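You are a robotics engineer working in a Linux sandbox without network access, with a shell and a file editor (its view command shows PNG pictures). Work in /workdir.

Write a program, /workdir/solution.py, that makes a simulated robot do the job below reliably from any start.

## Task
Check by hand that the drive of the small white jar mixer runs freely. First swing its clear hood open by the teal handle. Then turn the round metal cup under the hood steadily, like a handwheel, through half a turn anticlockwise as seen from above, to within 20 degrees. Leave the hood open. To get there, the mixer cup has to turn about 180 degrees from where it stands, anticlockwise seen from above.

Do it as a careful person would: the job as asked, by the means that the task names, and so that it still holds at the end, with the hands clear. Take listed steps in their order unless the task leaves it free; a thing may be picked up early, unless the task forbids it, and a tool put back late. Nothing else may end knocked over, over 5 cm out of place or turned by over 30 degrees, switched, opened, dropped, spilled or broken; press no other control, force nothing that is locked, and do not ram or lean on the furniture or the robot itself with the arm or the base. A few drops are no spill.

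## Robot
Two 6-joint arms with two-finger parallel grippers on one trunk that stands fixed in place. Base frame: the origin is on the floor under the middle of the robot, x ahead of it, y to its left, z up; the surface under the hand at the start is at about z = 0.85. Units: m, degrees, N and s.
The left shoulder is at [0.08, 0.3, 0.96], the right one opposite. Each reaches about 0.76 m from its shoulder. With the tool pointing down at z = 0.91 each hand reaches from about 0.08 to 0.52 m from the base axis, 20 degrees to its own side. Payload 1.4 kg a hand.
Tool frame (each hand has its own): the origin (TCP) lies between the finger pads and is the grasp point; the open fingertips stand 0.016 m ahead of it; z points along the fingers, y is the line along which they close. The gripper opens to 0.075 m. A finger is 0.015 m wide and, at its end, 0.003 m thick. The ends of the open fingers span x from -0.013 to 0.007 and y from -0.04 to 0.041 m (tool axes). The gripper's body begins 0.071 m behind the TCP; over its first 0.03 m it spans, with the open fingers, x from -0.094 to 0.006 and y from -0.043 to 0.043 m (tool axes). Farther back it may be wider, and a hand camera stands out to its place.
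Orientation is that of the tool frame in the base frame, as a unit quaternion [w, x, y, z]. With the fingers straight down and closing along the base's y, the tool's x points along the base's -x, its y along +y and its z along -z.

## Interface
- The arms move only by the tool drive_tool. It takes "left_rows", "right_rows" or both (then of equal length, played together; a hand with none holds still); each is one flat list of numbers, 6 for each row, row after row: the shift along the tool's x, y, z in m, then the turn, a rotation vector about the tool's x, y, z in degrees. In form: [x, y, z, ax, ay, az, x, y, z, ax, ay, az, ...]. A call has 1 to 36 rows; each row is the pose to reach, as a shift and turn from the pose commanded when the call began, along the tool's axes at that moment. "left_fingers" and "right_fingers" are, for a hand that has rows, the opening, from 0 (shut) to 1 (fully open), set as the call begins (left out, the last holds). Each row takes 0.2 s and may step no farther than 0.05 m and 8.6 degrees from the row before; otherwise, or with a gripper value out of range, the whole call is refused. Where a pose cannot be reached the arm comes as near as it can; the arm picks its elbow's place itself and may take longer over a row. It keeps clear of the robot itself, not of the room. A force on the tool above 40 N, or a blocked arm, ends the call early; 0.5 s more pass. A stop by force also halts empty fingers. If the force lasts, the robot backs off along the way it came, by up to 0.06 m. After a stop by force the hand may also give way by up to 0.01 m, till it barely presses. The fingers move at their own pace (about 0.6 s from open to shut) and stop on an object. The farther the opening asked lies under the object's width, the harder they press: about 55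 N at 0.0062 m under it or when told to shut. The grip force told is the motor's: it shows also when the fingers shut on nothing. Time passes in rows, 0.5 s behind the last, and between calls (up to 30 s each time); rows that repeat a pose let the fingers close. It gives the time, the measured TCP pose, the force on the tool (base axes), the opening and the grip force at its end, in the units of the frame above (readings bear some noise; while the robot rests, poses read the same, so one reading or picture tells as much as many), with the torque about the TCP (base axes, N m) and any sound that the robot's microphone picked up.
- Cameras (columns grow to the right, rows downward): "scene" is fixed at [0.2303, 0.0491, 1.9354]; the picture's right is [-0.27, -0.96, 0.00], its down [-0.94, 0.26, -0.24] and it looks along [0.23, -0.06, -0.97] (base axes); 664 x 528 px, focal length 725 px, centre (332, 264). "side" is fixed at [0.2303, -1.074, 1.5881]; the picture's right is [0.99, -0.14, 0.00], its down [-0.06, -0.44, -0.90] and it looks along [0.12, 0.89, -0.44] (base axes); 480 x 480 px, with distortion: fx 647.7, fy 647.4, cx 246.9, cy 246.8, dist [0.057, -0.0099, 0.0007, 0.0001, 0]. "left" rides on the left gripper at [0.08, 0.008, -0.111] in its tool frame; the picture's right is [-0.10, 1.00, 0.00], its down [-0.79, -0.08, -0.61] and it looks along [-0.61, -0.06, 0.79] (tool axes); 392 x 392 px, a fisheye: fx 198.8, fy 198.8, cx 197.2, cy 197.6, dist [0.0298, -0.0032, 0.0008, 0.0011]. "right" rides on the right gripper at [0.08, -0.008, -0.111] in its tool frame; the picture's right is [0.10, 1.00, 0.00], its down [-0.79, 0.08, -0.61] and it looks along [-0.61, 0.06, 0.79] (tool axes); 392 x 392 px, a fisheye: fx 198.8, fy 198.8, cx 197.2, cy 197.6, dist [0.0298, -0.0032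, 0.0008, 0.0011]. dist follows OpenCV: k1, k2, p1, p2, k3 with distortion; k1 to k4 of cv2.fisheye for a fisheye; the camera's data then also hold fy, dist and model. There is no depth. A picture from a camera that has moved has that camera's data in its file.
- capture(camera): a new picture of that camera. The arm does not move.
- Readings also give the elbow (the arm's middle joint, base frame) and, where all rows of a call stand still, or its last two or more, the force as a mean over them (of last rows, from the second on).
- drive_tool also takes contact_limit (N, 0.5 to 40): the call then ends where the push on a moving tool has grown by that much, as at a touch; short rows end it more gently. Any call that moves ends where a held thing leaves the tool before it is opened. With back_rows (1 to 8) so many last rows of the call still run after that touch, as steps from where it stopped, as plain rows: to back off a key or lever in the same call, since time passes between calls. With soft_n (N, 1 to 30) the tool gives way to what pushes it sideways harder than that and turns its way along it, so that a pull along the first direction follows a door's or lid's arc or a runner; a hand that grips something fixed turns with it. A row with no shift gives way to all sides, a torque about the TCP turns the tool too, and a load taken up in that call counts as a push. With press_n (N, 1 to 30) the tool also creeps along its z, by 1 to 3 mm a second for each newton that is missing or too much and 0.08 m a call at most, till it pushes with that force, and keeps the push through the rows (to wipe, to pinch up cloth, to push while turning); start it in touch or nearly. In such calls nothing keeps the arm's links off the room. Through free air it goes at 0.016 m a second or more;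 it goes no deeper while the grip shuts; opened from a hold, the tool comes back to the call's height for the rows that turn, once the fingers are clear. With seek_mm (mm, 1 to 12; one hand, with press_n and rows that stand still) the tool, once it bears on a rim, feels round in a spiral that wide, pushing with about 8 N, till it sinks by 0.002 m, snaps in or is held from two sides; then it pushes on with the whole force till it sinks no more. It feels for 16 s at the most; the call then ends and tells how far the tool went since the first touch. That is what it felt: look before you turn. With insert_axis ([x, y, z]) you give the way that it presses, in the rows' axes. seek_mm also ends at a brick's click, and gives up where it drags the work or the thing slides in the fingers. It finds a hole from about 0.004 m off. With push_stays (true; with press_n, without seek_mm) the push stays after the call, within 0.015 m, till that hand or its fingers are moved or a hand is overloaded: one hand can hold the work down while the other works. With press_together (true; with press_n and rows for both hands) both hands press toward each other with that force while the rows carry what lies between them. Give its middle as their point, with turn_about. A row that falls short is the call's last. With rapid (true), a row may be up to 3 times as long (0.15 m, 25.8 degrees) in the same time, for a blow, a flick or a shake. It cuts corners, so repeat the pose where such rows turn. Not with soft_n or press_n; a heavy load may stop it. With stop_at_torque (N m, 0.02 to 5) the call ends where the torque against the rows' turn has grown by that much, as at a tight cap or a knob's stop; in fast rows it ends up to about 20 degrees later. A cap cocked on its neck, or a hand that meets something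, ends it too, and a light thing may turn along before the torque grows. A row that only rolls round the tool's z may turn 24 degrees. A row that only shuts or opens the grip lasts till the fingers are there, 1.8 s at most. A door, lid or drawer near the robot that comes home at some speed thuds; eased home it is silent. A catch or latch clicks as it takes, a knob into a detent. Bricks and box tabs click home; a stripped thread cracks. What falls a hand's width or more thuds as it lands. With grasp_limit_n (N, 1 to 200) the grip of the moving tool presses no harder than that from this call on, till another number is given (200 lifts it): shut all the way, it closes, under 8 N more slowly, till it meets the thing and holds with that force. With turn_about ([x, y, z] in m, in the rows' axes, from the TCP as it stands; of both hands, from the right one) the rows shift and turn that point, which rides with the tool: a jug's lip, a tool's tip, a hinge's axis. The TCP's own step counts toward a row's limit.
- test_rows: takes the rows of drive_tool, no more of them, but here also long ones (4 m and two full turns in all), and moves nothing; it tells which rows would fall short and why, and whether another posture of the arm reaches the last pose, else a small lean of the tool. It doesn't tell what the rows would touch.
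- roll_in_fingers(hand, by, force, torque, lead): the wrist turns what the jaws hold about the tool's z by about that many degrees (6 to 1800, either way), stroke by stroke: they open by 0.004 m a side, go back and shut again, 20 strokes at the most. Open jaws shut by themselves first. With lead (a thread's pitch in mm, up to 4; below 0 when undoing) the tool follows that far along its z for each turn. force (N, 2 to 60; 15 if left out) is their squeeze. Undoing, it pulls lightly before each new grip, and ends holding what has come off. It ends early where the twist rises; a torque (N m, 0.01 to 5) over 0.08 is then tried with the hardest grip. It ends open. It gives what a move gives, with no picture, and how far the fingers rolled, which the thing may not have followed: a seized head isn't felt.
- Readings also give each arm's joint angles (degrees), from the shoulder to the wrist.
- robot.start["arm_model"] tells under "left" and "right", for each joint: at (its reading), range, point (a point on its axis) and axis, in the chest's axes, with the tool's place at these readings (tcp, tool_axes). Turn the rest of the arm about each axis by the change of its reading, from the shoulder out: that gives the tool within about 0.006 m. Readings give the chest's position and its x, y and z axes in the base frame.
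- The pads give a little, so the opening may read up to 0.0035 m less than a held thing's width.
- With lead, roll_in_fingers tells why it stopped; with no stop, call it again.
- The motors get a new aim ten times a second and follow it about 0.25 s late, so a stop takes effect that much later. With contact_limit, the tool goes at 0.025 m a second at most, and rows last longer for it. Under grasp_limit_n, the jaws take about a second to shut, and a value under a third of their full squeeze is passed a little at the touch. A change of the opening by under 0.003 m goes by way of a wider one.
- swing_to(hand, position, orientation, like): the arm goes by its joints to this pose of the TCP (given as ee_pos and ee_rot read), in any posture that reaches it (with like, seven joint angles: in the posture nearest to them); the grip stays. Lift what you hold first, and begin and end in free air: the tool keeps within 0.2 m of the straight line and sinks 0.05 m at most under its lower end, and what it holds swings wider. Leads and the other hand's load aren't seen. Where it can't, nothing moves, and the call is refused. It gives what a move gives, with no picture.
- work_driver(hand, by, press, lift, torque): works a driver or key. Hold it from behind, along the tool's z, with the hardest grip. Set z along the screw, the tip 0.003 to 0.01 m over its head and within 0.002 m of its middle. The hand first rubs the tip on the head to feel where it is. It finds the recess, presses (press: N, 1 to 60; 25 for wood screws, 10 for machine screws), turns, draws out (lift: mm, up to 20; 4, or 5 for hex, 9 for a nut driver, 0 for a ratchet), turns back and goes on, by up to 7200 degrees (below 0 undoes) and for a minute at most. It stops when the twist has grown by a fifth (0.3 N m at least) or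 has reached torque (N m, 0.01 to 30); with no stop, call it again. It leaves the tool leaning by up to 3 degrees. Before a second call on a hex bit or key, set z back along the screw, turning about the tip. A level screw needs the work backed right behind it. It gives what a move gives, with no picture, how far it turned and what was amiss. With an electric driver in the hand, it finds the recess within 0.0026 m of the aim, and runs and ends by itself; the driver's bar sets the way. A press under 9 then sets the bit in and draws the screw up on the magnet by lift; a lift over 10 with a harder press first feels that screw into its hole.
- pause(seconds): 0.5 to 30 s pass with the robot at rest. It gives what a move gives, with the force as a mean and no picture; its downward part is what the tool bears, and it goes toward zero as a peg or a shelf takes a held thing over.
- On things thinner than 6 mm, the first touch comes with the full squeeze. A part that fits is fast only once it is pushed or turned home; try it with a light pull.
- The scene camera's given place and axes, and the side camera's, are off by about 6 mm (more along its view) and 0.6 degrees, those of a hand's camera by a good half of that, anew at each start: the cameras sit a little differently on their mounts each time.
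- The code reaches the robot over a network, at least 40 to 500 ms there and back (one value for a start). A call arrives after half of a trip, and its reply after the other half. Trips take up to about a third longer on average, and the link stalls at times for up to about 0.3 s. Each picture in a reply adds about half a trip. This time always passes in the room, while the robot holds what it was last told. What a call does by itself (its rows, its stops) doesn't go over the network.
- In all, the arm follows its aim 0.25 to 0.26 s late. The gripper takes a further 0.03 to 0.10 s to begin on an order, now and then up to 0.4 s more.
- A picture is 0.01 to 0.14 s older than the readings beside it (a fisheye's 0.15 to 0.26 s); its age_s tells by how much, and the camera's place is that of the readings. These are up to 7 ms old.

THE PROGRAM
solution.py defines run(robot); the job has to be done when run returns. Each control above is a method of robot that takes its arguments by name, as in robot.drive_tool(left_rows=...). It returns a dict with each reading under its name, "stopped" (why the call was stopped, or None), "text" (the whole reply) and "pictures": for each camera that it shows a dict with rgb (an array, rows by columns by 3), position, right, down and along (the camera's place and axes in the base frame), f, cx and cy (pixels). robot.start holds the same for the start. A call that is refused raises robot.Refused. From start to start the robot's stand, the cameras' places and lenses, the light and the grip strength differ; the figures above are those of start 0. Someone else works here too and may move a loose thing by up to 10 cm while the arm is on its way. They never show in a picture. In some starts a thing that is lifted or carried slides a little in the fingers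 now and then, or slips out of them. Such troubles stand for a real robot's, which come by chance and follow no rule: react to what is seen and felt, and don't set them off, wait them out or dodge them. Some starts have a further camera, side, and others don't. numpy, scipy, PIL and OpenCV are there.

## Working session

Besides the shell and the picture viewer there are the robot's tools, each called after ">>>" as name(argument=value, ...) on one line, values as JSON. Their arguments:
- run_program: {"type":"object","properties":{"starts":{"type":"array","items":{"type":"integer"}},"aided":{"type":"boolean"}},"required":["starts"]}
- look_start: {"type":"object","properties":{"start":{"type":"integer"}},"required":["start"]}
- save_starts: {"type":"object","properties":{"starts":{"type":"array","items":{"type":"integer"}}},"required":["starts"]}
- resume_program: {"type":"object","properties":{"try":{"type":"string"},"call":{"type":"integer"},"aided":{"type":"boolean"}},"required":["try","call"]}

Start 0 reads:
t: 0.0
left_ee_pos: [0.3933, 0.2977, 0.8892]
left_ee_rot: [-0.009, 0.005, 1.0, -0.004]
left_force: [-0.3, 0.3, -0.5]
left_ft_torque: [0.02, 0.01, 0.04]
left_opening: 0.0751
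left_grasp_force: 0.1
left_joint angles: [0.2, 26.6, 0.0, 92.6, 61.7, 89.6, -0.3]
left_elbow: [0.1981, 0.299, 1.196]
right_ee_pos: [0.3976, -0.3027, 0.8846]
right_ee_rot: [0.001, 0.0, 1.0, -0.003]
right_force: [-0.2, -1.0, -0.6]
right_ft_torque: [-0.01, 0.0, 0.02]
right_opening: 0.0751
right_grasp_force: 0.1
right_joint angles: [-0.3, 26.8, 0.0, 93.3, 59.8, 90.3, -0.3]
right_elbow: [0.199, -0.301, 1.1959]
chest position: [-0.0002, -0.0, 0.9598]
chest axes: [[1.0, 0.0, 0.0], [0.0, 1.0, 0.0], [0.0, 0.0, 1.0]]
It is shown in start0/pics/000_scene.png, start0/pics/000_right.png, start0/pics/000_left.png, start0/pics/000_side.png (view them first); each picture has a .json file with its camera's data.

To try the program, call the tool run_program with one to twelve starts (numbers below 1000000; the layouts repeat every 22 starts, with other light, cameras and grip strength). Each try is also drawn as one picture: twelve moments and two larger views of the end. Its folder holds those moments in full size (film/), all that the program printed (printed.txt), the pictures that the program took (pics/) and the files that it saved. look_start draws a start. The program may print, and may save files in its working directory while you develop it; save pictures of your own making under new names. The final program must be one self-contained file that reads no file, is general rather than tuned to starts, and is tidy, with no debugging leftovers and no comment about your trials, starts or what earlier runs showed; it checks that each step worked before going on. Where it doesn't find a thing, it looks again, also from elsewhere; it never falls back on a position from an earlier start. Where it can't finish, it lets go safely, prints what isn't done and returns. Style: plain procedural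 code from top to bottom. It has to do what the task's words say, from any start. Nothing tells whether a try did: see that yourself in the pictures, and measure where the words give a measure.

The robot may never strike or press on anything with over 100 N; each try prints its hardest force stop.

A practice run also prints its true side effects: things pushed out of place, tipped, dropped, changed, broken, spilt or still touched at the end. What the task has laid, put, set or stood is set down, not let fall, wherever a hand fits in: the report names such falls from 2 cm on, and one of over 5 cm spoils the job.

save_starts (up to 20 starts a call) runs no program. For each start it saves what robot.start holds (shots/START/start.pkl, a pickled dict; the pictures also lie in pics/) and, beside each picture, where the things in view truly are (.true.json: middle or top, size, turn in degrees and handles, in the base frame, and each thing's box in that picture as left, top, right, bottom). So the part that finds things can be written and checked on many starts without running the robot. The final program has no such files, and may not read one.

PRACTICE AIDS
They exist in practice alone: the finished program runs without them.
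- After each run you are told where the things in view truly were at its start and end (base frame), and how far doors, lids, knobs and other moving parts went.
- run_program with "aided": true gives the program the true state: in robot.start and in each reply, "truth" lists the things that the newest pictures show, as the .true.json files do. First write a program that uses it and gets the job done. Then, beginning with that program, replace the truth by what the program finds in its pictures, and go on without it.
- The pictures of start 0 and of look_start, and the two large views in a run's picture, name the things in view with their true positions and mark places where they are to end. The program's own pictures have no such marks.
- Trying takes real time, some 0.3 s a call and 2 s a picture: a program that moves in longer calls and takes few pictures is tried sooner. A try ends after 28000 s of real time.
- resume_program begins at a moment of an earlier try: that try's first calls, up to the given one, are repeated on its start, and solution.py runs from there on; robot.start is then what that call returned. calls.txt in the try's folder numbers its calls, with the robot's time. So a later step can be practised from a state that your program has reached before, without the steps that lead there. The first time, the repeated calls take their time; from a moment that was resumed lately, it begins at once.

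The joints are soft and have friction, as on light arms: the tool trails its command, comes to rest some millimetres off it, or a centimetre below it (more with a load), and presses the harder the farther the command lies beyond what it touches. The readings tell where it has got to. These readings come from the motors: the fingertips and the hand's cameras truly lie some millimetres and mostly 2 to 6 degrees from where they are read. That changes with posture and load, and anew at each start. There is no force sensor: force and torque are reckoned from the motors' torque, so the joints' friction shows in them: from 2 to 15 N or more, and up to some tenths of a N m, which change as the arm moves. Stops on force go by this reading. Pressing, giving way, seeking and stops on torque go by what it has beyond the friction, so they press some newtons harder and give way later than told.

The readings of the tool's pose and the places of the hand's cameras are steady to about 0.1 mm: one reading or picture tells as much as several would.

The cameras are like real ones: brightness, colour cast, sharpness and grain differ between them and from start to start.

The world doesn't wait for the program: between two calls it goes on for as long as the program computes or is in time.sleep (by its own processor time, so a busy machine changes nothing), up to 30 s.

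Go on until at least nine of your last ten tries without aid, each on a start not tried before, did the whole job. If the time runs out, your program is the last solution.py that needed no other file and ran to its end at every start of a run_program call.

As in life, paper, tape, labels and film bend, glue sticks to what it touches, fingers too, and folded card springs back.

```bash
cd /workdir; ls -laR . | head -50; cat start0/pics/*.json; nproc; free -g; python3 -V; pip list 2>/dev/null
```

```text
.:
total 16
drwxr-xr-x  4 agent agent 4096 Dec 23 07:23 .
drwxr-xr-x 22 root  root  4096 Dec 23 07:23 ..
drwxr-xr-x  2 agent agent 4096 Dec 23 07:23 pics
drwxr-xr-x  3 agent agent 4096 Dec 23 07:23 start0

./pics:
total 8
drwxr-xr-x 2 agent agent 4096 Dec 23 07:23 .
drwxr-xr-x 4 agent agent 4096 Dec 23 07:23 ..

./start0:
total 12
drwxr-xr-x 3 agent agent 4096 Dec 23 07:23 .
drwxr-xr-x 4 agent agent 4096 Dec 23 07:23 ..
drwxr-xr-x 2 agent agent 4096 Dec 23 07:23 pics

./start0/pics:
total 1348
drwxr-xr-x 2 agent agent   4096 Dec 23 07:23 .
drwxr-xr-x 3 agent agent   4096 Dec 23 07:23 ..
-rw-r--r-- 1 agent agent    276 Jan  1  1970 000_left.json
-rw-r--r-- 1 agent agent 210633 Jan  1  1970 000_left.png
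-rw-r--r-- 1 agent agent    276 Jan  1  1970 000_right.json
-rw-r--r-- 1 agent agent 215504 Jan  1  1970 000_right.png
-rw-r--r-- 1 agent agent    199 Jan  1  1970 000_scene.json
-rw-r--r-- 1 agent agent 535594 Jan  1  1970 000_scene.png
-rw-r--r-- 1 agent agent    274 Jan  1  1970 000_side.json
-rw-r--r-- 1 agent agent 388766 Jan  1  1970 000_side.png
{"position": [0.3169, 0.3068, 1.0019], "right": [0.1075, 0.9942, -0.0082], "down": [0.7962, -0.0812, 0.5996], "along": [0.5955, -0.0709, -0.8002], "f": 198.8, "cx": 197.2, "cy": 197.6, "fy": 198.8, "dist": [0.0298, -0.0032, 0.0008, 0.0011], "model": "fisheye", "age_s": 0.221}{"position": [0.3159, -0.3095, 0.9947], "right": [-0.0979, 0.9952, -0.0054], "down": [0.7856, 0.0806, 0.6135], "along": [0.6109, 0.0559, -0.7897], "f": 198.8, "cx": 197.2, "cy": 197.6, "fy": 198.8, "dist": [0.0298, -0.0032, 0.0008, 0.0011], "model": "fisheye", "age_s": 0.234}{"position": [0.2303, 0.0491, 1.9354], "right": [-0.2665, -0.9638, 0.0], "down": [-0.9351, 0.2586, -0.2425], "along": [0.2337, -0.0646, -0.9702], "f": 725.3, "cx": 332.0, "cy": 264.0, "age_s": 0.094}{"position": [0.2303, -1.074, 1.5881], "right": [0.9904, -0.1385, 0.0], "down": [-0.0615, -0.4398, -0.896], "along": [0.1241, 0.8873, -0.4441], "f": 647.7, "cx": 246.9, "cy": 246.8, "fy": 647.4, "dist": [0.057, -0.0099, 0.0007, 0.0001, 0], "model": "radial", "age_s": 0.088}2
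               total        used        free      shared  buff/cache   available
Mem:               3           0           3           0           0           3
Swap:              0           0           0
Python 3.13.15
```

View /workdir/start0/pics/000_scene.png

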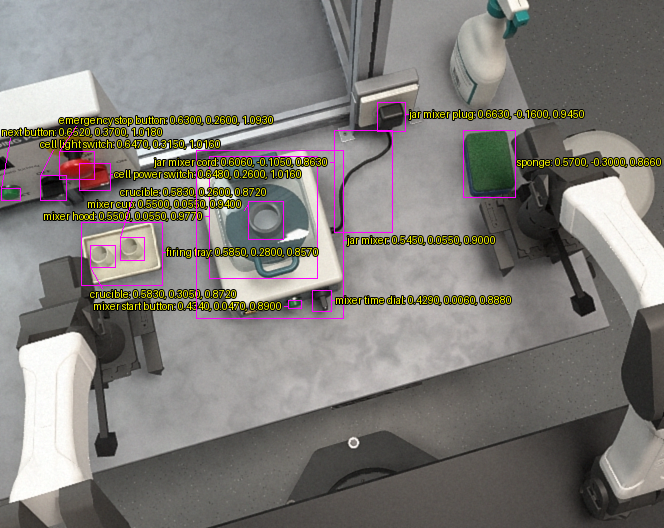

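View /workdir/start0/pics/000_side.png

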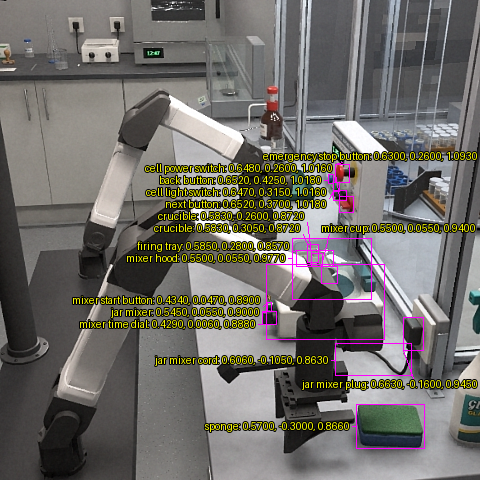

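View /workdir/start0/pics/000_left.png

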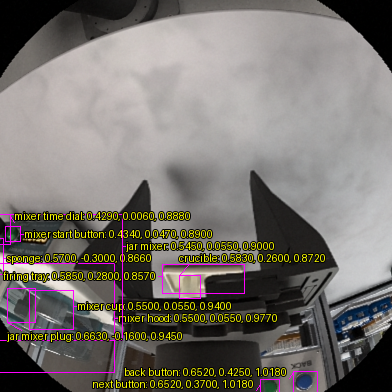

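View /workdir/start0/pics/000_right.png

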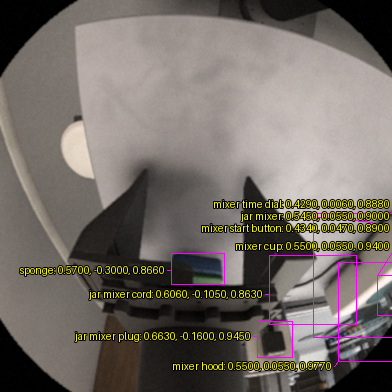

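>>> save_starts(starts=[0,1,2,3,4,5,6,7,8,9,10,11,12,13,14,15,16,17,18,19])

```text
shots/0: start.pkl, pics/000_scene.true.json, pics/000_right.true.json, pics/000_left.true.json, pics/000_side.true.json
shots/1: start.pkl, pics/000_scene.true.json, pics/000_right.true.json, pics/000_left.true.json, pics/000_side.true.json
shots/2: start.pkl, pics/000_scene.true.json, pics/000_right.true.json, pics/000_left.true.json, pics/000_side.true.json
shots/3: start.pkl, pics/000_scene.true.json, pics/000_right.true.json, pics/000_left.true.json, pics/000_side.true.json
shots/4: start.pkl, pics/000_scene.true.json, pics/000_right.true.json, pics/000_left.true.json, pics/000_side.true.json
shots/5: start.pkl, pics/000_scene.true.json, pics/000_right.true.json, pics/000_left.true.json, pics/000_side.true.json
shots/6: start.pkl, pics/000_scene.true.json, pics/000_right.true.json, pics/000_left.true.json, pics/000_side.true.json
shots/7: start.pkl, pics/000_scene.true.json, pics/000_right.true.json, pics/000_left.true.json, pics/000_side.true.json
shots/8: start.pkl, pics/000_scene.true.json, pics/000_right.true.json, pics/000_left.true.json, pics/000_side.true.json
shots/9: start.pkl, pics/000_scene.true.json, pics/000_right.true.json, pics/000_left.true.json, pics/000_side.true.json
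shots/10: start.pkl, pics/000_scene.true.json, pics/000_right.true.json, pics/000_left.true.json, pics/000_side.true.json
shots/11: start.pkl, pics/000_scene.true.json, pics/000_right.true.json, pics/000_left.true.json, pics/000_side.true.json
shots/12: start.pkl, pics/000_scene.true.json, pics/000_right.true.json, pics/000_left.true.json, pics/000_side.true.json
shots/13: start.pkl, pics/000_scene.true.json, pics/000_right.true.json, pics/000_left.true.json, pics/000_side.true.json
shots/14: start.pkl, pics/000_scene.true.json, pics/000_right.true.json, pics/000_left.true.json, pics/000_side.true.json
shots/15: start.pkl, pics/000_scene.true.json, pics/000_right.true.json, pics/000_left.true.json, pics/000_side.true.json
shots/16: start.pkl, pics/000_scene.true.json, pics/000_right.true.json, pics/000_left.true.json, pics/000_side.true.json
shots/17: start.pkl, pics/000_scene.true.json, pics/000_right.true.json, pics/000_left.true.json, pics/000_side.true.json
shots/18: start.pkl, pics/000_scene.true.json, pics/000_right.true.json, pics/000_left.true.json, pics/000_side.true.json
shots/19: start.pkl, pics/000_scene.true.json, pics/000_right.true.json, pics/000_left.true.json, pics/000_side.true.json
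```

>>> save_starts(starts=[20,21,22,23,24,25,26,27,28,29,30,31,32,33,34,35,36,37,38,39])

```text
shots/20: start.pkl, pics/000_scene.true.json, pics/000_right.true.json, pics/000_left.true.json, pics/000_side.true.json
shots/21: start.pkl, pics/000_scene.true.json, pics/000_right.true.json, pics/000_left.true.json, pics/000_side.true.json
shots/22: start.pkl, pics/000_scene.true.json, pics/000_right.true.json, pics/000_left.true.json, pics/000_side.true.json
shots/23: start.pkl, pics/000_scene.true.json, pics/000_right.true.json, pics/000_left.true.json, pics/000_side.true.json
shots/24: start.pkl, pics/000_scene.true.json, pics/000_right.true.json, pics/000_left.true.json, pics/000_side.true.json
shots/25: start.pkl, pics/000_scene.true.json, pics/000_right.true.json, pics/000_left.true.json, pics/000_side.true.json
shots/26: start.pkl, pics/000_scene.true.json, pics/000_right.true.json, pics/000_left.true.json, pics/000_side.true.json
shots/27: start.pkl, pics/000_scene.true.json, pics/000_right.true.json, pics/000_left.true.json, pics/000_side.true.json
shots/28: start.pkl, pics/000_scene.true.json, pics/000_right.true.json, pics/000_left.true.json, pics/000_side.true.json
shots/29: start.pkl, pics/000_scene.true.json, pics/000_right.true.json, pics/000_left.true.json, pics/000_side.true.json
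shots/30: start.pkl, pics/000_scene.true.json, pics/000_right.true.json, pics/000_left.true.json, pics/000_side.true.json
shots/31: start.pkl, pics/000_scene.true.json, pics/000_right.true.json, pics/000_left.true.json, pics/000_side.true.json
shots/32: start.pkl, pics/000_scene.true.json, pics/000_right.true.json, pics/000_left.true.json, pics/000_side.true.json
shots/33: start.pkl, pics/000_scene.true.json, pics/000_right.true.json, pics/000_left.true.json, pics/000_side.true.json
shots/34: start.pkl, pics/000_scene.true.json, pics/000_right.true.json, pics/000_left.true.json, pics/000_side.true.json
shots/35: start.pkl, pics/000_scene.true.json, pics/000_right.true.json, pics/000_left.true.json, pics/000_side.true.json
shots/36: start.pkl, pics/000_scene.true.json, pics/000_right.true.json, pics/000_left.true.json, pics/000_side.true.json
shots/37: start.pkl, pics/000_scene.true.json, pics/000_right.true.json, pics/000_left.true.json, pics/000_side.true.json
shots/38: start.pkl, pics/000_scene.true.json, pics/000_right.true.json, pics/000_left.true.json, pics/000_side.true.json
shots/39: start.pkl, pics/000_scene.true.json, pics/000_right.true.json, pics/000_left.true.json, pics/000_side.true.json
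```

```bash
cd /workdir; ls shots/0 shots/0/pics; cat shots/0/pics/000_scene.true.json; python3 -c "
import pickle,pprint
s=pickle.load(open('shots/0/start.pkl','rb'))
for k,v in s.items():
    if k=='pictures':
        for c,p in v.items(): print(c,{a:(b if a!='rgb' else b.shape) for a,b in p.items()})
    else: print(k,repr(v))
"; python3 -c "import cv2,scipy,numpy;print(cv2.__version__,scipy.__version__,numpy.__version__)"; python3 -c "import matplotlib"; python3 -c "import mujoco"; python3 -c "import torch"
```

```text
shots/0:
pics
start.pkl

shots/0/pics:
000_left.json
000_left.png
000_left.true.json
000_right.json
000_right.png
000_right.true.json
000_scene.json
000_scene.png
000_scene.true.json
000_side.json
000_side.png
000_side.true.json
{"time_s": 0.0, "things": [{"name": "mixer hood", "centre": [0.55, 0.055, 0.977], "handles": [[0.461, 0.055, 0.985]], "moves": "turns", "axis": [0.0, 1.0, 0.0], "pivot": [0.632, 0.055, 0.955], "now": -0.0, "shut_open": [0.0, 80.0], "box": [209, 156, 317, 278]}, {"name": "mixer cup", "centre": [0.55, 0.055, 0.94], "moves": "turns", "axis": [0.0, 0.0, 1.0], "pivot": [0.55, 0.055, 0.928], "now": -0.0, "shut_open": [0.0, 360.0], "box": [248, 201, 283, 239]}, {"name": "sponge", "centre": [0.57, -0.3, 0.866], "corners": [[0.619, -0.278, 0.853], [0.531, -0.263, 0.853], [0.521, -0.322, 0.867], [0.609, -0.337, 0.879]], "top_z": 0.882, "box": [463, 130, 515, 197]}, {"name": "crucible", "centre": [0.583, 0.305, 0.872], "size": [0.028, 0.026, 0.036], "yaw": -90.0, "tilt": 0, "foot_top_z": [0.854, 0.89], "box": [90, 245, 115, 267]}, {"name": "crucible", "centre": [0.583, 0.26, 0.872], "size": [0.028, 0.026, 0.036], "yaw": -53.0, "tilt": 0, "foot_top_z": [0.854, 0.89], "box": [120, 237, 144, 260]}, {"name": "firing tray", "centre": [0.585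, 0.28, 0.857], "size": [0.11, 0.075, 0.014], "yaw": -92.0, "tilt": 0, "foot_top_z": [0.85, 0.864], "box": [81, 222, 162, 285]}, {"name": "mixer start button", "centre": [0.434, 0.047, 0.89], "handles": [[0.429, 0.047, 0.89]], "moves": "slides", "axis": [1.0, 0.0, 0.0], "now": -0.0, "shut_open": [0.0, 0.004], "box": [288, 300, 301, 308]}, {"name": "cell light switch", "centre": [0.647, 0.315, 1.016], "handles": [[0.64, 0.315, 1.016]], "moves": "turns", "axis": [1.0, 0.0, 0.0], "pivot": [0.658, 0.315, 1.016], "now": 90.0, "shut_open": [0.0, 90.0], "box": [40, 175, 66, 200]}, {"name": "jar mixer", "centre": [0.545, 0.055, 0.9], "size": [0.17, 0.21, 0.1], "yaw": -90.0, "tilt": 0, "foot_top_z": [0.85, 0.95], "box": [196, 150, 343, 318]}, {"name": "cell power switch", "centre": [0.648, 0.26, 1.016], "handles": [[0.64, 0.26, 1.016]], "moves": "turns", "axis": [1.0, 0.0, 0.0], "pivot": [0.658, 0.26, 1.016], "now": 90.0, "shut_open": [0.0, 90.0], "box": [79, 163, 110, 190]}, {"name": "jar mixer cord", "centre": [0.606, -0.105, 0.863], "corners": [[0.654, -0.157, 0.902], [0.53, -0.034, 0.872], [0.53, -0.034, 0.872], [0.647, -0.164, 0.867]], "top_z": 0.915, "box": [334, 130, 392, 232]}, {"name": "mixer time dial", "centre": [0.429, 0.006, 0.888], "handles": [[0.422, 0.006, 0.888]], "moves": "turns", "axis": [1.0, 0.0, 0.0], "pivot": [0.44, 0.006, 0.888], "now": 0.0, "shut_open": [0.0, 90.0], "box": [312, 290, 331, 311]}, {"name": "next button", "centre": [0.652, 0.37, 1.018], "handles": [[0.647, 0.37, 1.018]], "moves": "slides", "axis": [1.0, 0.0, 0.0], "now": -0.0, "shut_open": [0.0, 0.004], "box": [1, 188, 20, 200]}, {"name": "jar mixer plug", "centre": [0.663, -0.16, 0.945], "size": [0.036, 0.04, 0.043], "yaw": -90.0, "tilt": 90, "foot_top_z": [0.925, 0.965], "box": [377, 102,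 405, 131]}, {"name": "emergency stop button", "centre": [0.63, 0.26, 1.093], "handles": [[0.624, 0.26, 1.093]], "moves": "slides", "axis": [1.0, 0.0, 0.0], "now": 0.0, "shut_open": [0.0, 0.008], "box": [59, 151, 94, 179]}, {"name": "back button", "centre": [0.652, 0.425, 1.018], "handles": [[0.647, 0.425, 1.018]], "moves": "slides", "axis": [1.0, 0.0, 0.0], "now": -0.0, "shut_open": [0.0, 0.004]}]}stopped None
text 't: 0.0\nleft_ee_pos: [0.3933, 0.2977, 0.8892]\nleft_ee_rot: [-0.009, 0.005, 1.0, -0.004]\nleft_force: [-0.3, 0.3, -0.5]\nleft_ft_torque: [0.02, 0.01, 0.04]\nleft_opening: 0.0751\nleft_grasp_force: 0.1\nleft_joint angles: [0.2, 26.6, 0.0, 92.6, 61.7, 89.6, -0.3]\nleft_elbow: [0.1981, 0.299, 1.196]\nright_ee_pos: [0.3976, -0.3027, 0.8846]\nright_ee_rot: [0.001, 0.0, 1.0, -0.003]\nright_force: [-0.2, -1.0, -0.6]\nright_ft_torque: [-0.01, 0.0, 0.02]\nright_opening: 0.0751\nright_grasp_force: 0.1\nright_joint angles: [-0.3, 26.8, 0.0, 93.3, 59.8, 90.3, -0.3]\nright_elbow: [0.199, -0.301, 1.1959]\nchest position: [-0.0002, -0.0, 0.9598]\nchest axes: [[1.0, 0.0, 0.0], [0.0, 1.0, 0.0], [0.0, 0.0, 1.0]]'
t 0.0
left_ee_pos [0.3933, 0.2977, 0.8892]
left_ee_rot [-0.009, 0.005, 1.0, -0.004]
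left_force [-0.3, 0.3, -0.5]
left_ft_torque [0.02, 0.01, 0.04]
left_opening 0.0751
left_grasp_force 0.1
left_joint angles [0.2, 26.6, 0.0, 92.6, 61.7, 89.6, -0.3]
left_elbow [0.1981, 0.299, 1.196]
right_ee_pos [0.3976, -0.3027, 0.8846]
right_ee_rot [0.001, 0.0, 1.0, -0.003]
right_force [-0.2, -1.0, -0.6]
right_ft_torque [-0.01, 0.0, 0.02]
right_opening 0.0751
right_grasp_force 0.1
right_joint angles [-0.3, 26.8, 0.0, 93.3, 59.8, 90.3, -0.3]
right_elbow [0.199, -0.301, 1.1959]
chest position [-0.0002, -0.0, 0.9598]
chest axes [[1.0, 0.0, 0.0], [0.0, 1.0, 0.0], [0.0, 0.0, 1.0]]
scene {'position': array([0.2303, 0.0491, 1.9354]), 'right': array([-0.2665, -0.9638,  0.    ]), 'down': array([-0.9351,  0.2586, -0.2425]), 'along': array([ 0.2337, -0.0646, -0.9702]), 'f': 725.3, 'cx': 332.0, 'cy': 264.0, 'age_s': 0.094, 'rgb': (528, 664, 3)}
right {'position': array([ 0.3159, -0.3095,  0.9947]), 'right': array([-0.0979,  0.9952, -0.0054]), 'down': array([0.7856, 0.0806, 0.6135]), 'along': array([ 0.6109,  0.0559, -0.7897]), 'f': 198.8, 'cx': 197.2, 'cy': 197.6, 'fy': 198.8, 'dist': array([ 0.0298, -0.0032,  0.0008,  0.0011]), 'model': 'fisheye', 'age_s': 0.234, 'rgb': (392, 392, 3)}
left {'position': array([0.3169, 0.3068, 1.0019]), 'right': array([ 0.1075,  0.9942, -0.0082]), 'down': array([ 0.7962, -0.0812,  0.5996]), 'along': array([ 0.5955, -0.0709, -0.8002]), 'f': 198.8, 'cx': 197.2, 'cy': 197.6, 'fy': 198.8, 'dist': array([ 0.0298, -0.0032,  0.0008,  0.0011]), 'model': 'fisheye', 'age_s': 0.221, 'rgb': (392, 392, 3)}
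side {'position': array([ 0.2303, -1.074 ,  1.5881]), 'right': array([ 0.9904, -0.1385,  0.    ]), 'down': array([-0.0615, -0.4398, -0.896 ]), 'along': array([ 0.1241,  0.8873, -0.4441]), 'f': 647.7, 'cx': 246.9, 'cy': 246.8, 'fy': 647.4, 'dist': array([ 0.057 , -0.0099,  0.0007,  0.0001,  0.    ]), 'model': 'radial', 'age_s': 0.088, 'rgb': (480, 480, 3)}
arm_model {'left': {'at': [0.23, 26.62, 0.0, 92.63, 61.73, 89.57, -0.33], 'range': [[-148.0, 173.0], [-88.0, 118.0], [0.0, 0.0], [2.0, 175.0], [-88.0, 88.0], [2.0, 178.0], [-118.0, 118.0]], 'point': [[0.06, 0.3, -0.0409], [0.08, 0.2999, 0.0], [0.08, 0.2999, 0.0], [0.1983, 0.2994, 0.236], [0.4414, 0.2984, 0.1686], [0.4796, 0.2983, 0.094], [0.4395, 0.2982, 0.0594]], 'axis': [[0.0, 0.0, -1.0], [0.0041, 1.0, 0.0], [0.0, 0.0, 0.0], [0.0041, 1.0, 0.0], [0.0041, 1.0, 0.0], [0.9998, -0.0041, -0.017], [0.0171, 0.0074, 0.9998]], 'slides': [False, False, False, False, False, False, False], 'tcp': [0.3933, 0.2977, -0.0709], 'tool_axes': [[-0.9998, 0.0099, 0.017], [0.0098, 0.9999, -0.0075], [-0.0171, -0.0074, -0.9998]]}, 'right': {'at': [-0.25, 26.78, 0.0, 93.29, 59.83, 90.34, -0.29], 'range': [[-148.0, 173.0], [-88.0, 118.0], [0.0, 0.0], [2.0, 175.0], [-88.0, 88.0], [2.0, 178.0], [-118.0, 118.0]], 'point': [[0.06, -0.3, -0.0409], [0.08, -0.3001, 0.0], [0.08, -0.3001, 0.0], [0.199, -0.3006, 0.2357], [0.441, -0.3017, 0.1648], [0.4807, -0.3019, 0.0909], [0.4412, -0.3019, 0.0555]], 'axis': [[0.0, 0.0, 1.0], [0.0044, 1.0, 0.0], [0.0, 0.0, 0.0], [0.0044, 1.0, 0.0], [0.0044, 1.0, 0.0], [-1.0, 0.0044, -0.0017], [0.0017, -0.0059, -1.0]], 'slides': [False, False, False, False, False, False, False], 'tcp': [0.3975, -0.3027, -0.0755], 'tool_axes': [[-1.0, -0.0006, -0.0017], [-0.0006, 1.0, -0.0059], [0.0017, -0.0059, -1.0]]}}
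4.12.0 1.16.1 2.3.5Traceback (most recent call last):
  File "<string>", line 1, in <module>
    import matplotlib
ModuleNotFoundError: No module named 'matplotlib'
Traceback (most recent call last):
  File "<string>", line 1, in <module>
    import torch
ModuleNotFoundError: No module named 'torch'
```

```bash
cd /workdir; mkdir -p v; cat > ov.py <<'E'
import json,cv2,numpy as np,pickle
for i in range(40):
    t=json.load(open(f'shots/{i}/pics/000_scene.true.json'))
    s=pickle.load(open(f'shots/{i}/start.pkl','rb'))
    if i==0: print(type(t))
ims=[cv2.imread(f'shots/{i}/pics/000_scene.png') for i in range(24)]
print([im.shape for im in ims])
ims=[cv2.resize(im,(664,528)) for im in ims]
for k in range(4):
    cv2.imwrite(f'v/ov{k}.png',np.vstack([np.hstack(ims[6*k:6*k+3]),np.hstack(ims[6*k+3:6*k+6])]))
E
python3 ov.py
```

```text
<class 'dict'>
[(528, 664, 3), (528, 664, 3), (528, 664, 3), (528, 664, 3), (528, 664, 3), (528, 664, 3), (528, 664, 3), (528, 664, 3), (528, 664, 3), (528, 664, 3), (528, 664, 3), (528, 664, 3), (528, 664, 3), (528, 664, 3), (528, 664, 3), (528, 664, 3), (528, 664, 3), (528, 664, 3), (528, 664, 3), (528, 664, 3), (528, 664, 3), (528, 664, 3), (528, 664, 3), (528, 664, 3)]
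```

View /workdir/v/ov0.png

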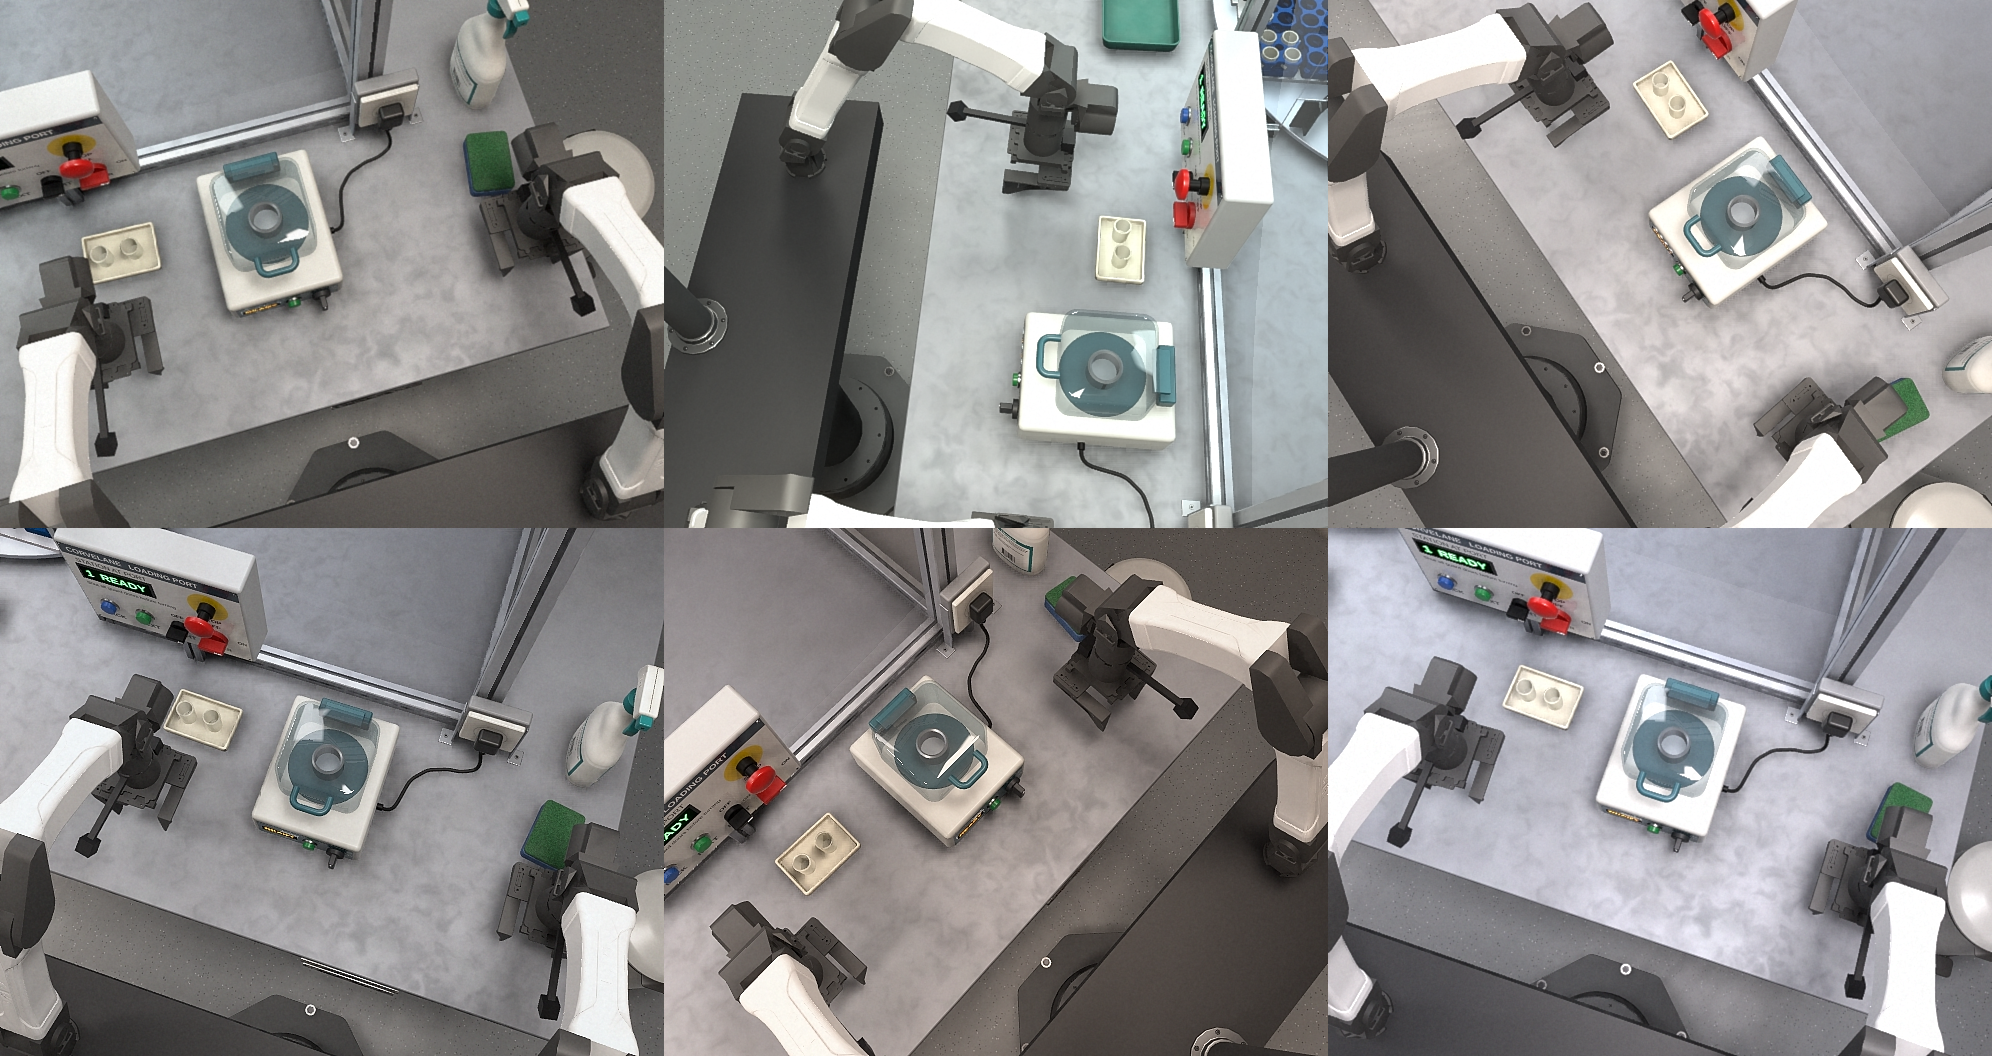

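```bash
cd /workdir; cat > ov2.py <<'E'
import json,cv2,numpy as np,pickle
np.set_printoptions(precision=3,suppress=True,linewidth=200)
for i in range(40):
    t=json.load(open(f'shots/{i}/pics/000_scene.true.json'))['things']
    s=pickle.load(open(f'shots/{i}/start.pkl','rb'))
    d={x['name']:x for x in t}
    h=d['mixer hood'];c=d['mixer cup'];m=d['jar mixer']
    print(i,'cup',c['pivot'],c['now'],'hd',h['handles'][0],'piv',h['pivot'],h['shut_open'],h['now'],'yaw',m['yaw'],m['size'],list(s['pictures'])[3:],s['pictures']['scene']['position'],s['pictures']['scene']['f'],s['chest position'][2])
E
python3 ov2.py
```

```text
0 cup [0.55, 0.055, 0.928] -0.0 hd [0.461, 0.055, 0.985] piv [0.632, 0.055, 0.955] [0.0, 80.0] -0.0 yaw -90.0 [0.17, 0.21, 0.1] ['side'] [0.23  0.049 1.935] 725.3 0.9598
1 cup [0.55, -0.045, 0.928] -0.0 hd [0.461, -0.045, 0.985] piv [0.632, -0.045, 0.955] [0.0, 80.0] -0.0 yaw -90.0 [0.17, 0.21, 0.1] ['side'] [ 0.427 -0.332  1.883] 725.3 0.9599
2 cup [0.55, 0.005, 0.928] -0.0 hd [0.461, 0.005, 0.985] piv [0.632, 0.005, 0.955] [0.0, 80.0] -0.0 yaw -90.0 [0.17, 0.21, 0.1] ['side'] [ 0.313 -0.118  1.943] 725.3 0.9601
3 cup [0.55, 0.055, 0.928] -0.0 hd [0.461, 0.055, 0.985] piv [0.632, 0.055, 0.955] [0.0, 80.0] -0.0 yaw -90.0 [0.17, 0.21, 0.1] ['side'] [ 0.216 -0.068  1.931] 725.3 0.9599
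4 cup [0.55, -0.045, 0.928] -0.0 hd [0.461, -0.045, 0.985] piv [0.632, -0.045, 0.955] [0.0, 80.0] -0.0 yaw -90.0 [0.17, 0.21, 0.1] ['side'] [0.238 0.166 1.923] 709.9 0.9602
5 cup [0.55, 0.005, 0.928] -0.0 hd [0.461, 0.005, 0.985] piv [0.632, 0.005, 0.955] [0.0, 80.0] -0.0 yaw -90.0 [0.17, 0.21, 0.1] ['side'] [ 0.253 -0.054  1.939] 725.3 0.9601
6 cup [0.55, 0.055, 0.928] -0.0 hd [0.461, 0.055, 0.985] piv [0.632, 0.055, 0.955] [0.0, 80.0] -0.0 yaw -90.0 [0.17, 0.21, 0.1] ['side'] [0.334 0.052 1.951] 725.3 0.96
7 cup [0.55, -0.045, 0.928] -0.0 hd [0.461, -0.045, 0.985] piv [0.632, -0.045, 0.955] [0.0, 80.0] -0.0 yaw -90.0 [0.17, 0.21, 0.1] ['side'] [0.236 0.125 1.931] 725.3 0.9601
8 cup [0.55, 0.005, 0.928] -0.0 hd [0.461, 0.005, 0.985] piv [0.632, 0.005, 0.955] [0.0, 80.0] -0.0 yaw -90.0 [0.17, 0.21, 0.1] ['side'] [ 0.322 -0.007  1.949] 725.3 0.9599
9 cup [0.55, -0.045, 0.928] -0.0 hd [0.461, -0.045, 0.985] piv [0.632, -0.045, 0.955] [0.0, 80.0] -0.0 yaw -90.0 [0.17, 0.21, 0.1] ['side'] [ 0.34 -0.06  1.95] 724.1 0.9601
10 cup [0.55, 0.005, 0.928] -0.0 hd [0.461, 0.005, 0.985] piv [0.632, 0.005, 0.955] [0.0, 80.0] -0.0 yaw -90.0 [0.17, 0.21, 0.1] ['side'] [ 0.401 -0.286  1.903] 725.3 0.9598
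11 cup [0.55, -0.045, 0.928] -0.0 hd [0.461, -0.045, 0.985] piv [0.632, -0.045, 0.955] [0.0, 80.0] -0.0 yaw -90.0 [0.17, 0.21, 0.1] ['side'] [ 0.271 -0.025  1.946] 725.3 0.96
12 cup [0.55, 0.005, 0.928] -0.0 hd [0.461, 0.005, 0.985] piv [0.632, 0.005, 0.955] [0.0, 80.0] -0.0 yaw -90.0 [0.17, 0.21, 0.1] ['side'] [0.282 0.033 1.947] 725.3 0.9599
13 cup [0.55, -0.045, 0.928] -0.0 hd [0.461, -0.045, 0.985] piv [0.632, -0.045, 0.955] [0.0, 80.0] -0.0 yaw -90.0 [0.17, 0.21, 0.1] ['side'] [0.284 0.062 1.942] 725.3 0.9599
14 cup [0.55, 0.005, 0.928] -0.0 hd [0.461, 0.005, 0.985] piv [0.632, 0.005, 0.955] [0.0, 80.0] -0.0 yaw -90.0 [0.17, 0.21, 0.1] ['side'] [ 0.241 -0.011  1.942] 725.3 0.96Traceback (most recent call last):
  File "/workdir/ov2.py", line 7, in <module>
    h=d['mixer hood'];c=d['mixer cup'];m=d['jar mixer']
                                         ~^^^^^^^^^^^^^
KeyError: 'jar mixer'
```

```bash
cd /workdir; cat > ov2.py <<'E'
import json,cv2,numpy as np,pickle
np.set_printoptions(precision=3,suppress=True,linewidth=200)
for i in range(40):
    t=json.load(open(f'shots/{i}/pics/000_scene.true.json'))['things']
    s=pickle.load(open(f'shots/{i}/start.pkl','rb'))
    d={x['name']:x for x in t}
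    h=d['mixer hood'];c=d['mixer cup'];m=d.get('jar mixer',{})
    print(i,'cup',c['pivot'],c['now'],'hd',h['handles'][0],'piv',h['pivot'],h['axis'],h['now'],'yaw',m.get('yaw'),list(s['pictures'])[3:],s['pictures']['scene']['position'],s['pictures']['scene']['f'],s['pictures']['scene'].get('model'),s['chest position'])
ims=[]
for i in range(24):
    t=json.load(open(f'shots/{i}/pics/000_scene.true.json'))['things']
    d={x['name']:x for x in t}
    b=d['mixer cup']['box'];cx=(b[0]+b[2])//2;cy=(b[1]+b[3])//2
    im=cv2.imread(f'shots/{i}/pics/000_scene.png')
    im=cv2.copyMakeBorder(im,200,200,200,200,0)
    ims.append(cv2.resize(im[cy+100:cy+300,cx+100:cx+300],None,fx=3,fy=3,interpolation=cv2.INTER_CUBIC))
for k in range(4):
    cv2.imwrite(f'v/z{k}.png',np.vstack([np.hstack(ims[6*k:6*k+3]),np.hstack(ims[6*k+3:6*k+6])]))
ims=[cv2.resize(cv2.imread(f'shots/{i}/pics/000_side.png'),(600,600)) for i in range(6)]
cv2.imwrite(f'v/s.png',np.vstack([np.hstack(ims[:3]),np.hstack(ims[3:6])]))
E
python3 ov2.py
```

```text
0 cup [0.55, 0.055, 0.928] -0.0 hd [0.461, 0.055, 0.985] piv [0.632, 0.055, 0.955] [0.0, 1.0, 0.0] -0.0 yaw -90.0 ['side'] [0.23  0.049 1.935] 725.3 None [-0.0002, -0.0, 0.9598]
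1 cup [0.55, -0.045, 0.928] -0.0 hd [0.461, -0.045, 0.985] piv [0.632, -0.045, 0.955] [0.0, 1.0, 0.0] -0.0 yaw -90.0 ['side'] [ 0.427 -0.332  1.883] 725.3 None [0.0, -0.0001, 0.9599]
2 cup [0.55, 0.005, 0.928] -0.0 hd [0.461, 0.005, 0.985] piv [0.632, 0.005, 0.955] [0.0, 1.0, 0.0] -0.0 yaw -90.0 ['side'] [ 0.313 -0.118  1.943] 725.3 None [-0.0001, -0.0, 0.9601]
3 cup [0.55, 0.055, 0.928] -0.0 hd [0.461, 0.055, 0.985] piv [0.632, 0.055, 0.955] [0.0, 1.0, 0.0] -0.0 yaw -90.0 ['side'] [ 0.216 -0.068  1.931] 725.3 None [0.0001, 0.0001, 0.9599]
4 cup [0.55, -0.045, 0.928] -0.0 hd [0.461, -0.045, 0.985] piv [0.632, -0.045, 0.955] [0.0, 1.0, 0.0] -0.0 yaw -90.0 ['side'] [0.238 0.166 1.923] 709.9 None [-0.0001, -0.0001, 0.9602]
5 cup [0.55, 0.005, 0.928] -0.0 hd [0.461, 0.005, 0.985] piv [0.632, 0.005, 0.955] [0.0, 1.0, 0.0] -0.0 yaw -90.0 ['side'] [ 0.253 -0.054  1.939] 725.3 None [0.0, 0.0, 0.9601]
6 cup [0.55, 0.055, 0.928] -0.0 hd [0.461, 0.055, 0.985] piv [0.632, 0.055, 0.955] [0.0, 1.0, 0.0] -0.0 yaw -90.0 ['side'] [0.334 0.052 1.951] 725.3 None [0.0001, 0.0, 0.96]
7 cup [0.55, -0.045, 0.928] -0.0 hd [0.461, -0.045, 0.985] piv [0.632, -0.045, 0.955] [0.0, 1.0, 0.0] -0.0 yaw -90.0 ['side'] [0.236 0.125 1.931] 725.3 None [0.0, -0.0003, 0.9601]
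8 cup [0.55, 0.005, 0.928] -0.0 hd [0.461, 0.005, 0.985] piv [0.632, 0.005, 0.955] [0.0, 1.0, 0.0] -0.0 yaw -90.0 ['side'] [ 0.322 -0.007  1.949] 725.3 None [0.0, 0.0002, 0.9599]
9 cup [0.55, -0.045, 0.928] -0.0 hd [0.461, -0.045, 0.985] piv [0.632, -0.045, 0.955] [0.0, 1.0, 0.0] -0.0 yaw -90.0 ['side'] [ 0.34 -0.06  1.95] 724.1 None [0.0001, 0.0001, 0.9601]
10 cup [0.55, 0.005, 0.928] -0.0 hd [0.461, 0.005, 0.985] piv [0.632, 0.005, 0.955] [0.0, 1.0, 0.0] -0.0 yaw -90.0 ['side'] [ 0.401 -0.286  1.903] 725.3 None [-0.0002, -0.0001, 0.9598]
11 cup [0.55, -0.045, 0.928] -0.0 hd [0.461, -0.045, 0.985] piv [0.632, -0.045, 0.955] [0.0, 1.0, 0.0] -0.0 yaw -90.0 ['side'] [ 0.271 -0.025  1.946] 725.3 None [0.0, -0.0001, 0.96]
12 cup [0.55, 0.005, 0.928] -0.0 hd [0.461, 0.005, 0.985] piv [0.632, 0.005, 0.955] [0.0, 1.0, 0.0] -0.0 yaw -90.0 ['side'] [0.282 0.033 1.947] 725.3 None [-0.0, -0.0, 0.9599]
13 cup [0.55, -0.045, 0.928] -0.0 hd [0.461, -0.045, 0.985] piv [0.632, -0.045, 0.955] [0.0, 1.0, 0.0] -0.0 yaw -90.0 ['side'] [0.284 0.062 1.942] 725.3 None [0.0001, 0.0, 0.9599]
14 cup [0.55, 0.005, 0.928] -0.0 hd [0.461, 0.005, 0.985] piv [0.632, 0.005, 0.955] [0.0, 1.0, 0.0] -0.0 yaw -90.0 ['side'] [ 0.241 -0.011  1.942] 725.3 None [-0.0001, -0.0, 0.96]
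15 cup [0.55, 0.005, 0.928] -0.0 hd [0.461, 0.005, 0.985] piv [0.632, 0.005, 0.955] [0.0, 1.0, 0.0] -0.0 yaw None ['side'] [0.306 0.079 1.945] 725.3 None [0.0001, 0.0002, 0.9599]
16 cup [0.55, 0.005, 0.928] -0.0 hd [0.461, 0.005, 0.985] piv [0.632, 0.005, 0.955] [0.0, 1.0, 0.0] -0.0 yaw -90.0 ['side'] [0.453 0.264 1.908] 725.3 None [0.0002, -0.0, 0.96]
17 cup [0.55, 0.005, 0.928] -0.0 hd [0.461, 0.005, 0.985] piv [0.632, 0.005, 0.955] [0.0, 1.0, 0.0] -0.0 yaw -90.0 ['side'] [ 0.305 -0.015  1.946] 725.3 None [-0.0001, 0.0001, 0.9601]
18 cup [0.55, 0.005, 0.928] -0.0 hd [0.461, 0.005, 0.985] piv [0.632, 0.005, 0.955] [0.0, 1.0, 0.0] -0.0 yaw None ['side'] [0.275 0.112 1.939] 725.3 None [0.0, 0.0, 0.96]
19 cup [0.55, 0.005, 0.928] -0.0 hd [0.461, 0.005, 0.985] piv [0.632, 0.005, 0.955] [0.0, 1.0, 0.0] -0.0 yaw -90.0 ['side'] [ 0.252 -0.011  1.941] 725.3 None [-0.0001, 0.0, 0.9601]
20 cup [0.55, 0.005, 0.928] -0.0 hd [0.461, 0.005, 0.985] piv [0.632, 0.005, 0.955] [0.0, 1.0, 0.0] -0.0 yaw -90.0 ['side'] [0.194 0.043 1.928] 725.3 None [-0.0001, 0.0001, 0.9601]
21 cup [0.55, 0.005, 0.928] -0.0 hd [0.461, 0.005, 0.985] piv [0.632, 0.005, 0.955] [0.0, 1.0, 0.0] -0.0 yaw -90.0 ['side'] [ 0.279 -0.145  1.933] 725.3 None [0.0001, -0.0002, 0.96]
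22 cup [0.55, 0.055, 0.928] -0.0 hd [0.461, 0.055, 0.985] piv [0.632, 0.055, 0.955] [0.0, 1.0, 0.0] -0.0 yaw -90.0 ['side'] [0.364 0.244 1.916] 725.3 None [0.0, -0.0, 0.9601]
23 cup [0.55, -0.045, 0.928] -0.0 hd [0.461, -0.045, 0.985] piv [0.632, -0.045, 0.955] [0.0, 1.0, 0.0] -0.0 yaw -90.0 ['side'] [0.55  0.246 1.899] 725.3 None [0.0001, -0.0, 0.9601]
24 cup [0.55, 0.005, 0.928] -0.0 hd [0.461, 0.005, 0.985] piv [0.632, 0.005, 0.955] [0.0, 1.0, 0.0] -0.0 yaw None ['side'] [0.315 0.098 1.943] 725.3 None [0.0001, -0.0001, 0.9602]
25 cup [0.55, 0.055, 0.928] -0.0 hd [0.461, 0.055, 0.985] piv [0.632, 0.055, 0.955] [0.0, 1.0, 0.0] -0.0 yaw -90.0 ['side'] [0.326 0.091 1.946] 725.3 None [-0.0001, 0.0001, 0.9599]
26 cup [0.55, -0.045, 0.928] -0.0 hd [0.461, -0.045, 0.985] piv [0.632, -0.045, 0.955] [0.0, 1.0, 0.0] -0.0 yaw -90.0 ['side'] [ 0.287 -0.12   1.939] 725.3 None [-0.0001, 0.0002, 0.96]
27 cup [0.55, 0.005, 0.928] -0.0 hd [0.461, 0.005, 0.985] piv [0.632, 0.005, 0.955] [0.0, 1.0, 0.0] -0.0 yaw -90.0 ['side'] [0.448 0.259 1.909] 725.3 None [0.0001, 0.0001, 0.96]
28 cup [0.55, 0.055, 0.928] -0.0 hd [0.461, 0.055, 0.985] piv [0.632, 0.055, 0.955] [0.0, 1.0, 0.0] -0.0 yaw -90.0 ['side'] [0.352 0.114 1.942] 725.3 None [-0.0, 0.0002, 0.9602]
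29 cup [0.55, -0.045, 0.928] -0.0 hd [0.461, -0.045, 0.985] piv [0.632, -0.045, 0.955] [0.0, 1.0, 0.0] -0.0 yaw -90.0 ['side'] [ 0.295 -0.058  1.945] 725.3 None [-0.0001, 0.0002, 0.96]
30 cup [0.55, 0.005, 0.928] -0.0 hd [0.461, 0.005, 0.985] piv [0.632, 0.005, 0.955] [0.0, 1.0, 0.0] -0.0 yaw -90.0 ['side'] [ 0.281 -0.081  1.943] 725.3 None [0.0001, -0.0, 0.9599]
31 cup [0.55, -0.045, 0.928] -0.0 hd [0.461, -0.045, 0.985] piv [0.632, -0.045, 0.955] [0.0, 1.0, 0.0] -0.0 yaw -90.0 ['side'] [ 0.595 -0.254  1.887] 725.3 None [0.0002, -0.0002, 0.9601]
32 cup [0.55, 0.005, 0.928] -0.0 hd [0.461, 0.005, 0.985] piv [0.632, 0.005, 0.955] [0.0, 1.0, 0.0] -0.0 yaw None ['side'] [ 0.236 -0.016  1.941] 725.3 None [-0.0001, 0.0, 0.96]
33 cup [0.55, -0.045, 0.928] -0.0 hd [0.461, -0.045, 0.985] piv [0.632, -0.045, 0.955] [0.0, 1.0, 0.0] -0.0 yaw -90.0 ['side'] [ 0.278 -0.092  1.941] 725.3 None [-0.0, -0.0001, 0.9599]
34 cup [0.55, 0.005, 0.928] -0.0 hd [0.461, 0.005, 0.985] piv [0.632, 0.005, 0.955] [0.0, 1.0, 0.0] -0.0 yaw None ['side'] [0.299 0.095 1.941] 725.3 None [-0.0001, 0.0001, 0.9601]
35 cup [0.55, -0.045, 0.928] -0.0 hd [0.461, -0.045, 0.985] piv [0.632, -0.045, 0.955] [0.0, 1.0, 0.0] -0.0 yaw -90.0 ['side'] [ 0.698 -0.023  1.891] 725.3 None [-0.0002, -0.0, 0.9599]
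36 cup [0.55, 0.005, 0.928] -0.0 hd [0.461, 0.005, 0.985] piv [0.632, 0.005, 0.955] [0.0, 1.0, 0.0] -0.0 yaw -90.0 ['side'] [0.36  0.31  1.891] 725.3 None [0.0001, 0.0001, 0.96]
37 cup [0.55, 0.005, 0.928] -0.0 hd [0.461, 0.005, 0.985] piv [0.632, 0.005, 0.955] [0.0, 1.0, 0.0] -0.0 yaw -90.0 ['side'] [0.311 0.115 1.942] 725.3 None [-0.0001, -0.0, 0.9599]
38 cup [0.55, 0.005, 0.928] -0.0 hd [0.461, 0.005, 0.985] piv [0.632, 0.005, 0.955] [0.0, 1.0, 0.0] -0.0 yaw -90.0 ['side'] [0.2   0.075 1.928] 725.3 None [-0.0, -0.0001, 0.96]
39 cup [0.55, 0.005, 0.928] -0.0 hd [0.461, 0.005, 0.985] piv [0.632, 0.005, 0.955] [0.0, 1.0, 0.0] -0.0 yaw None ['side'] [ 0.34  -0.049  1.951] 725.3 None [-0.0, -0.0001, 0.9602]
```

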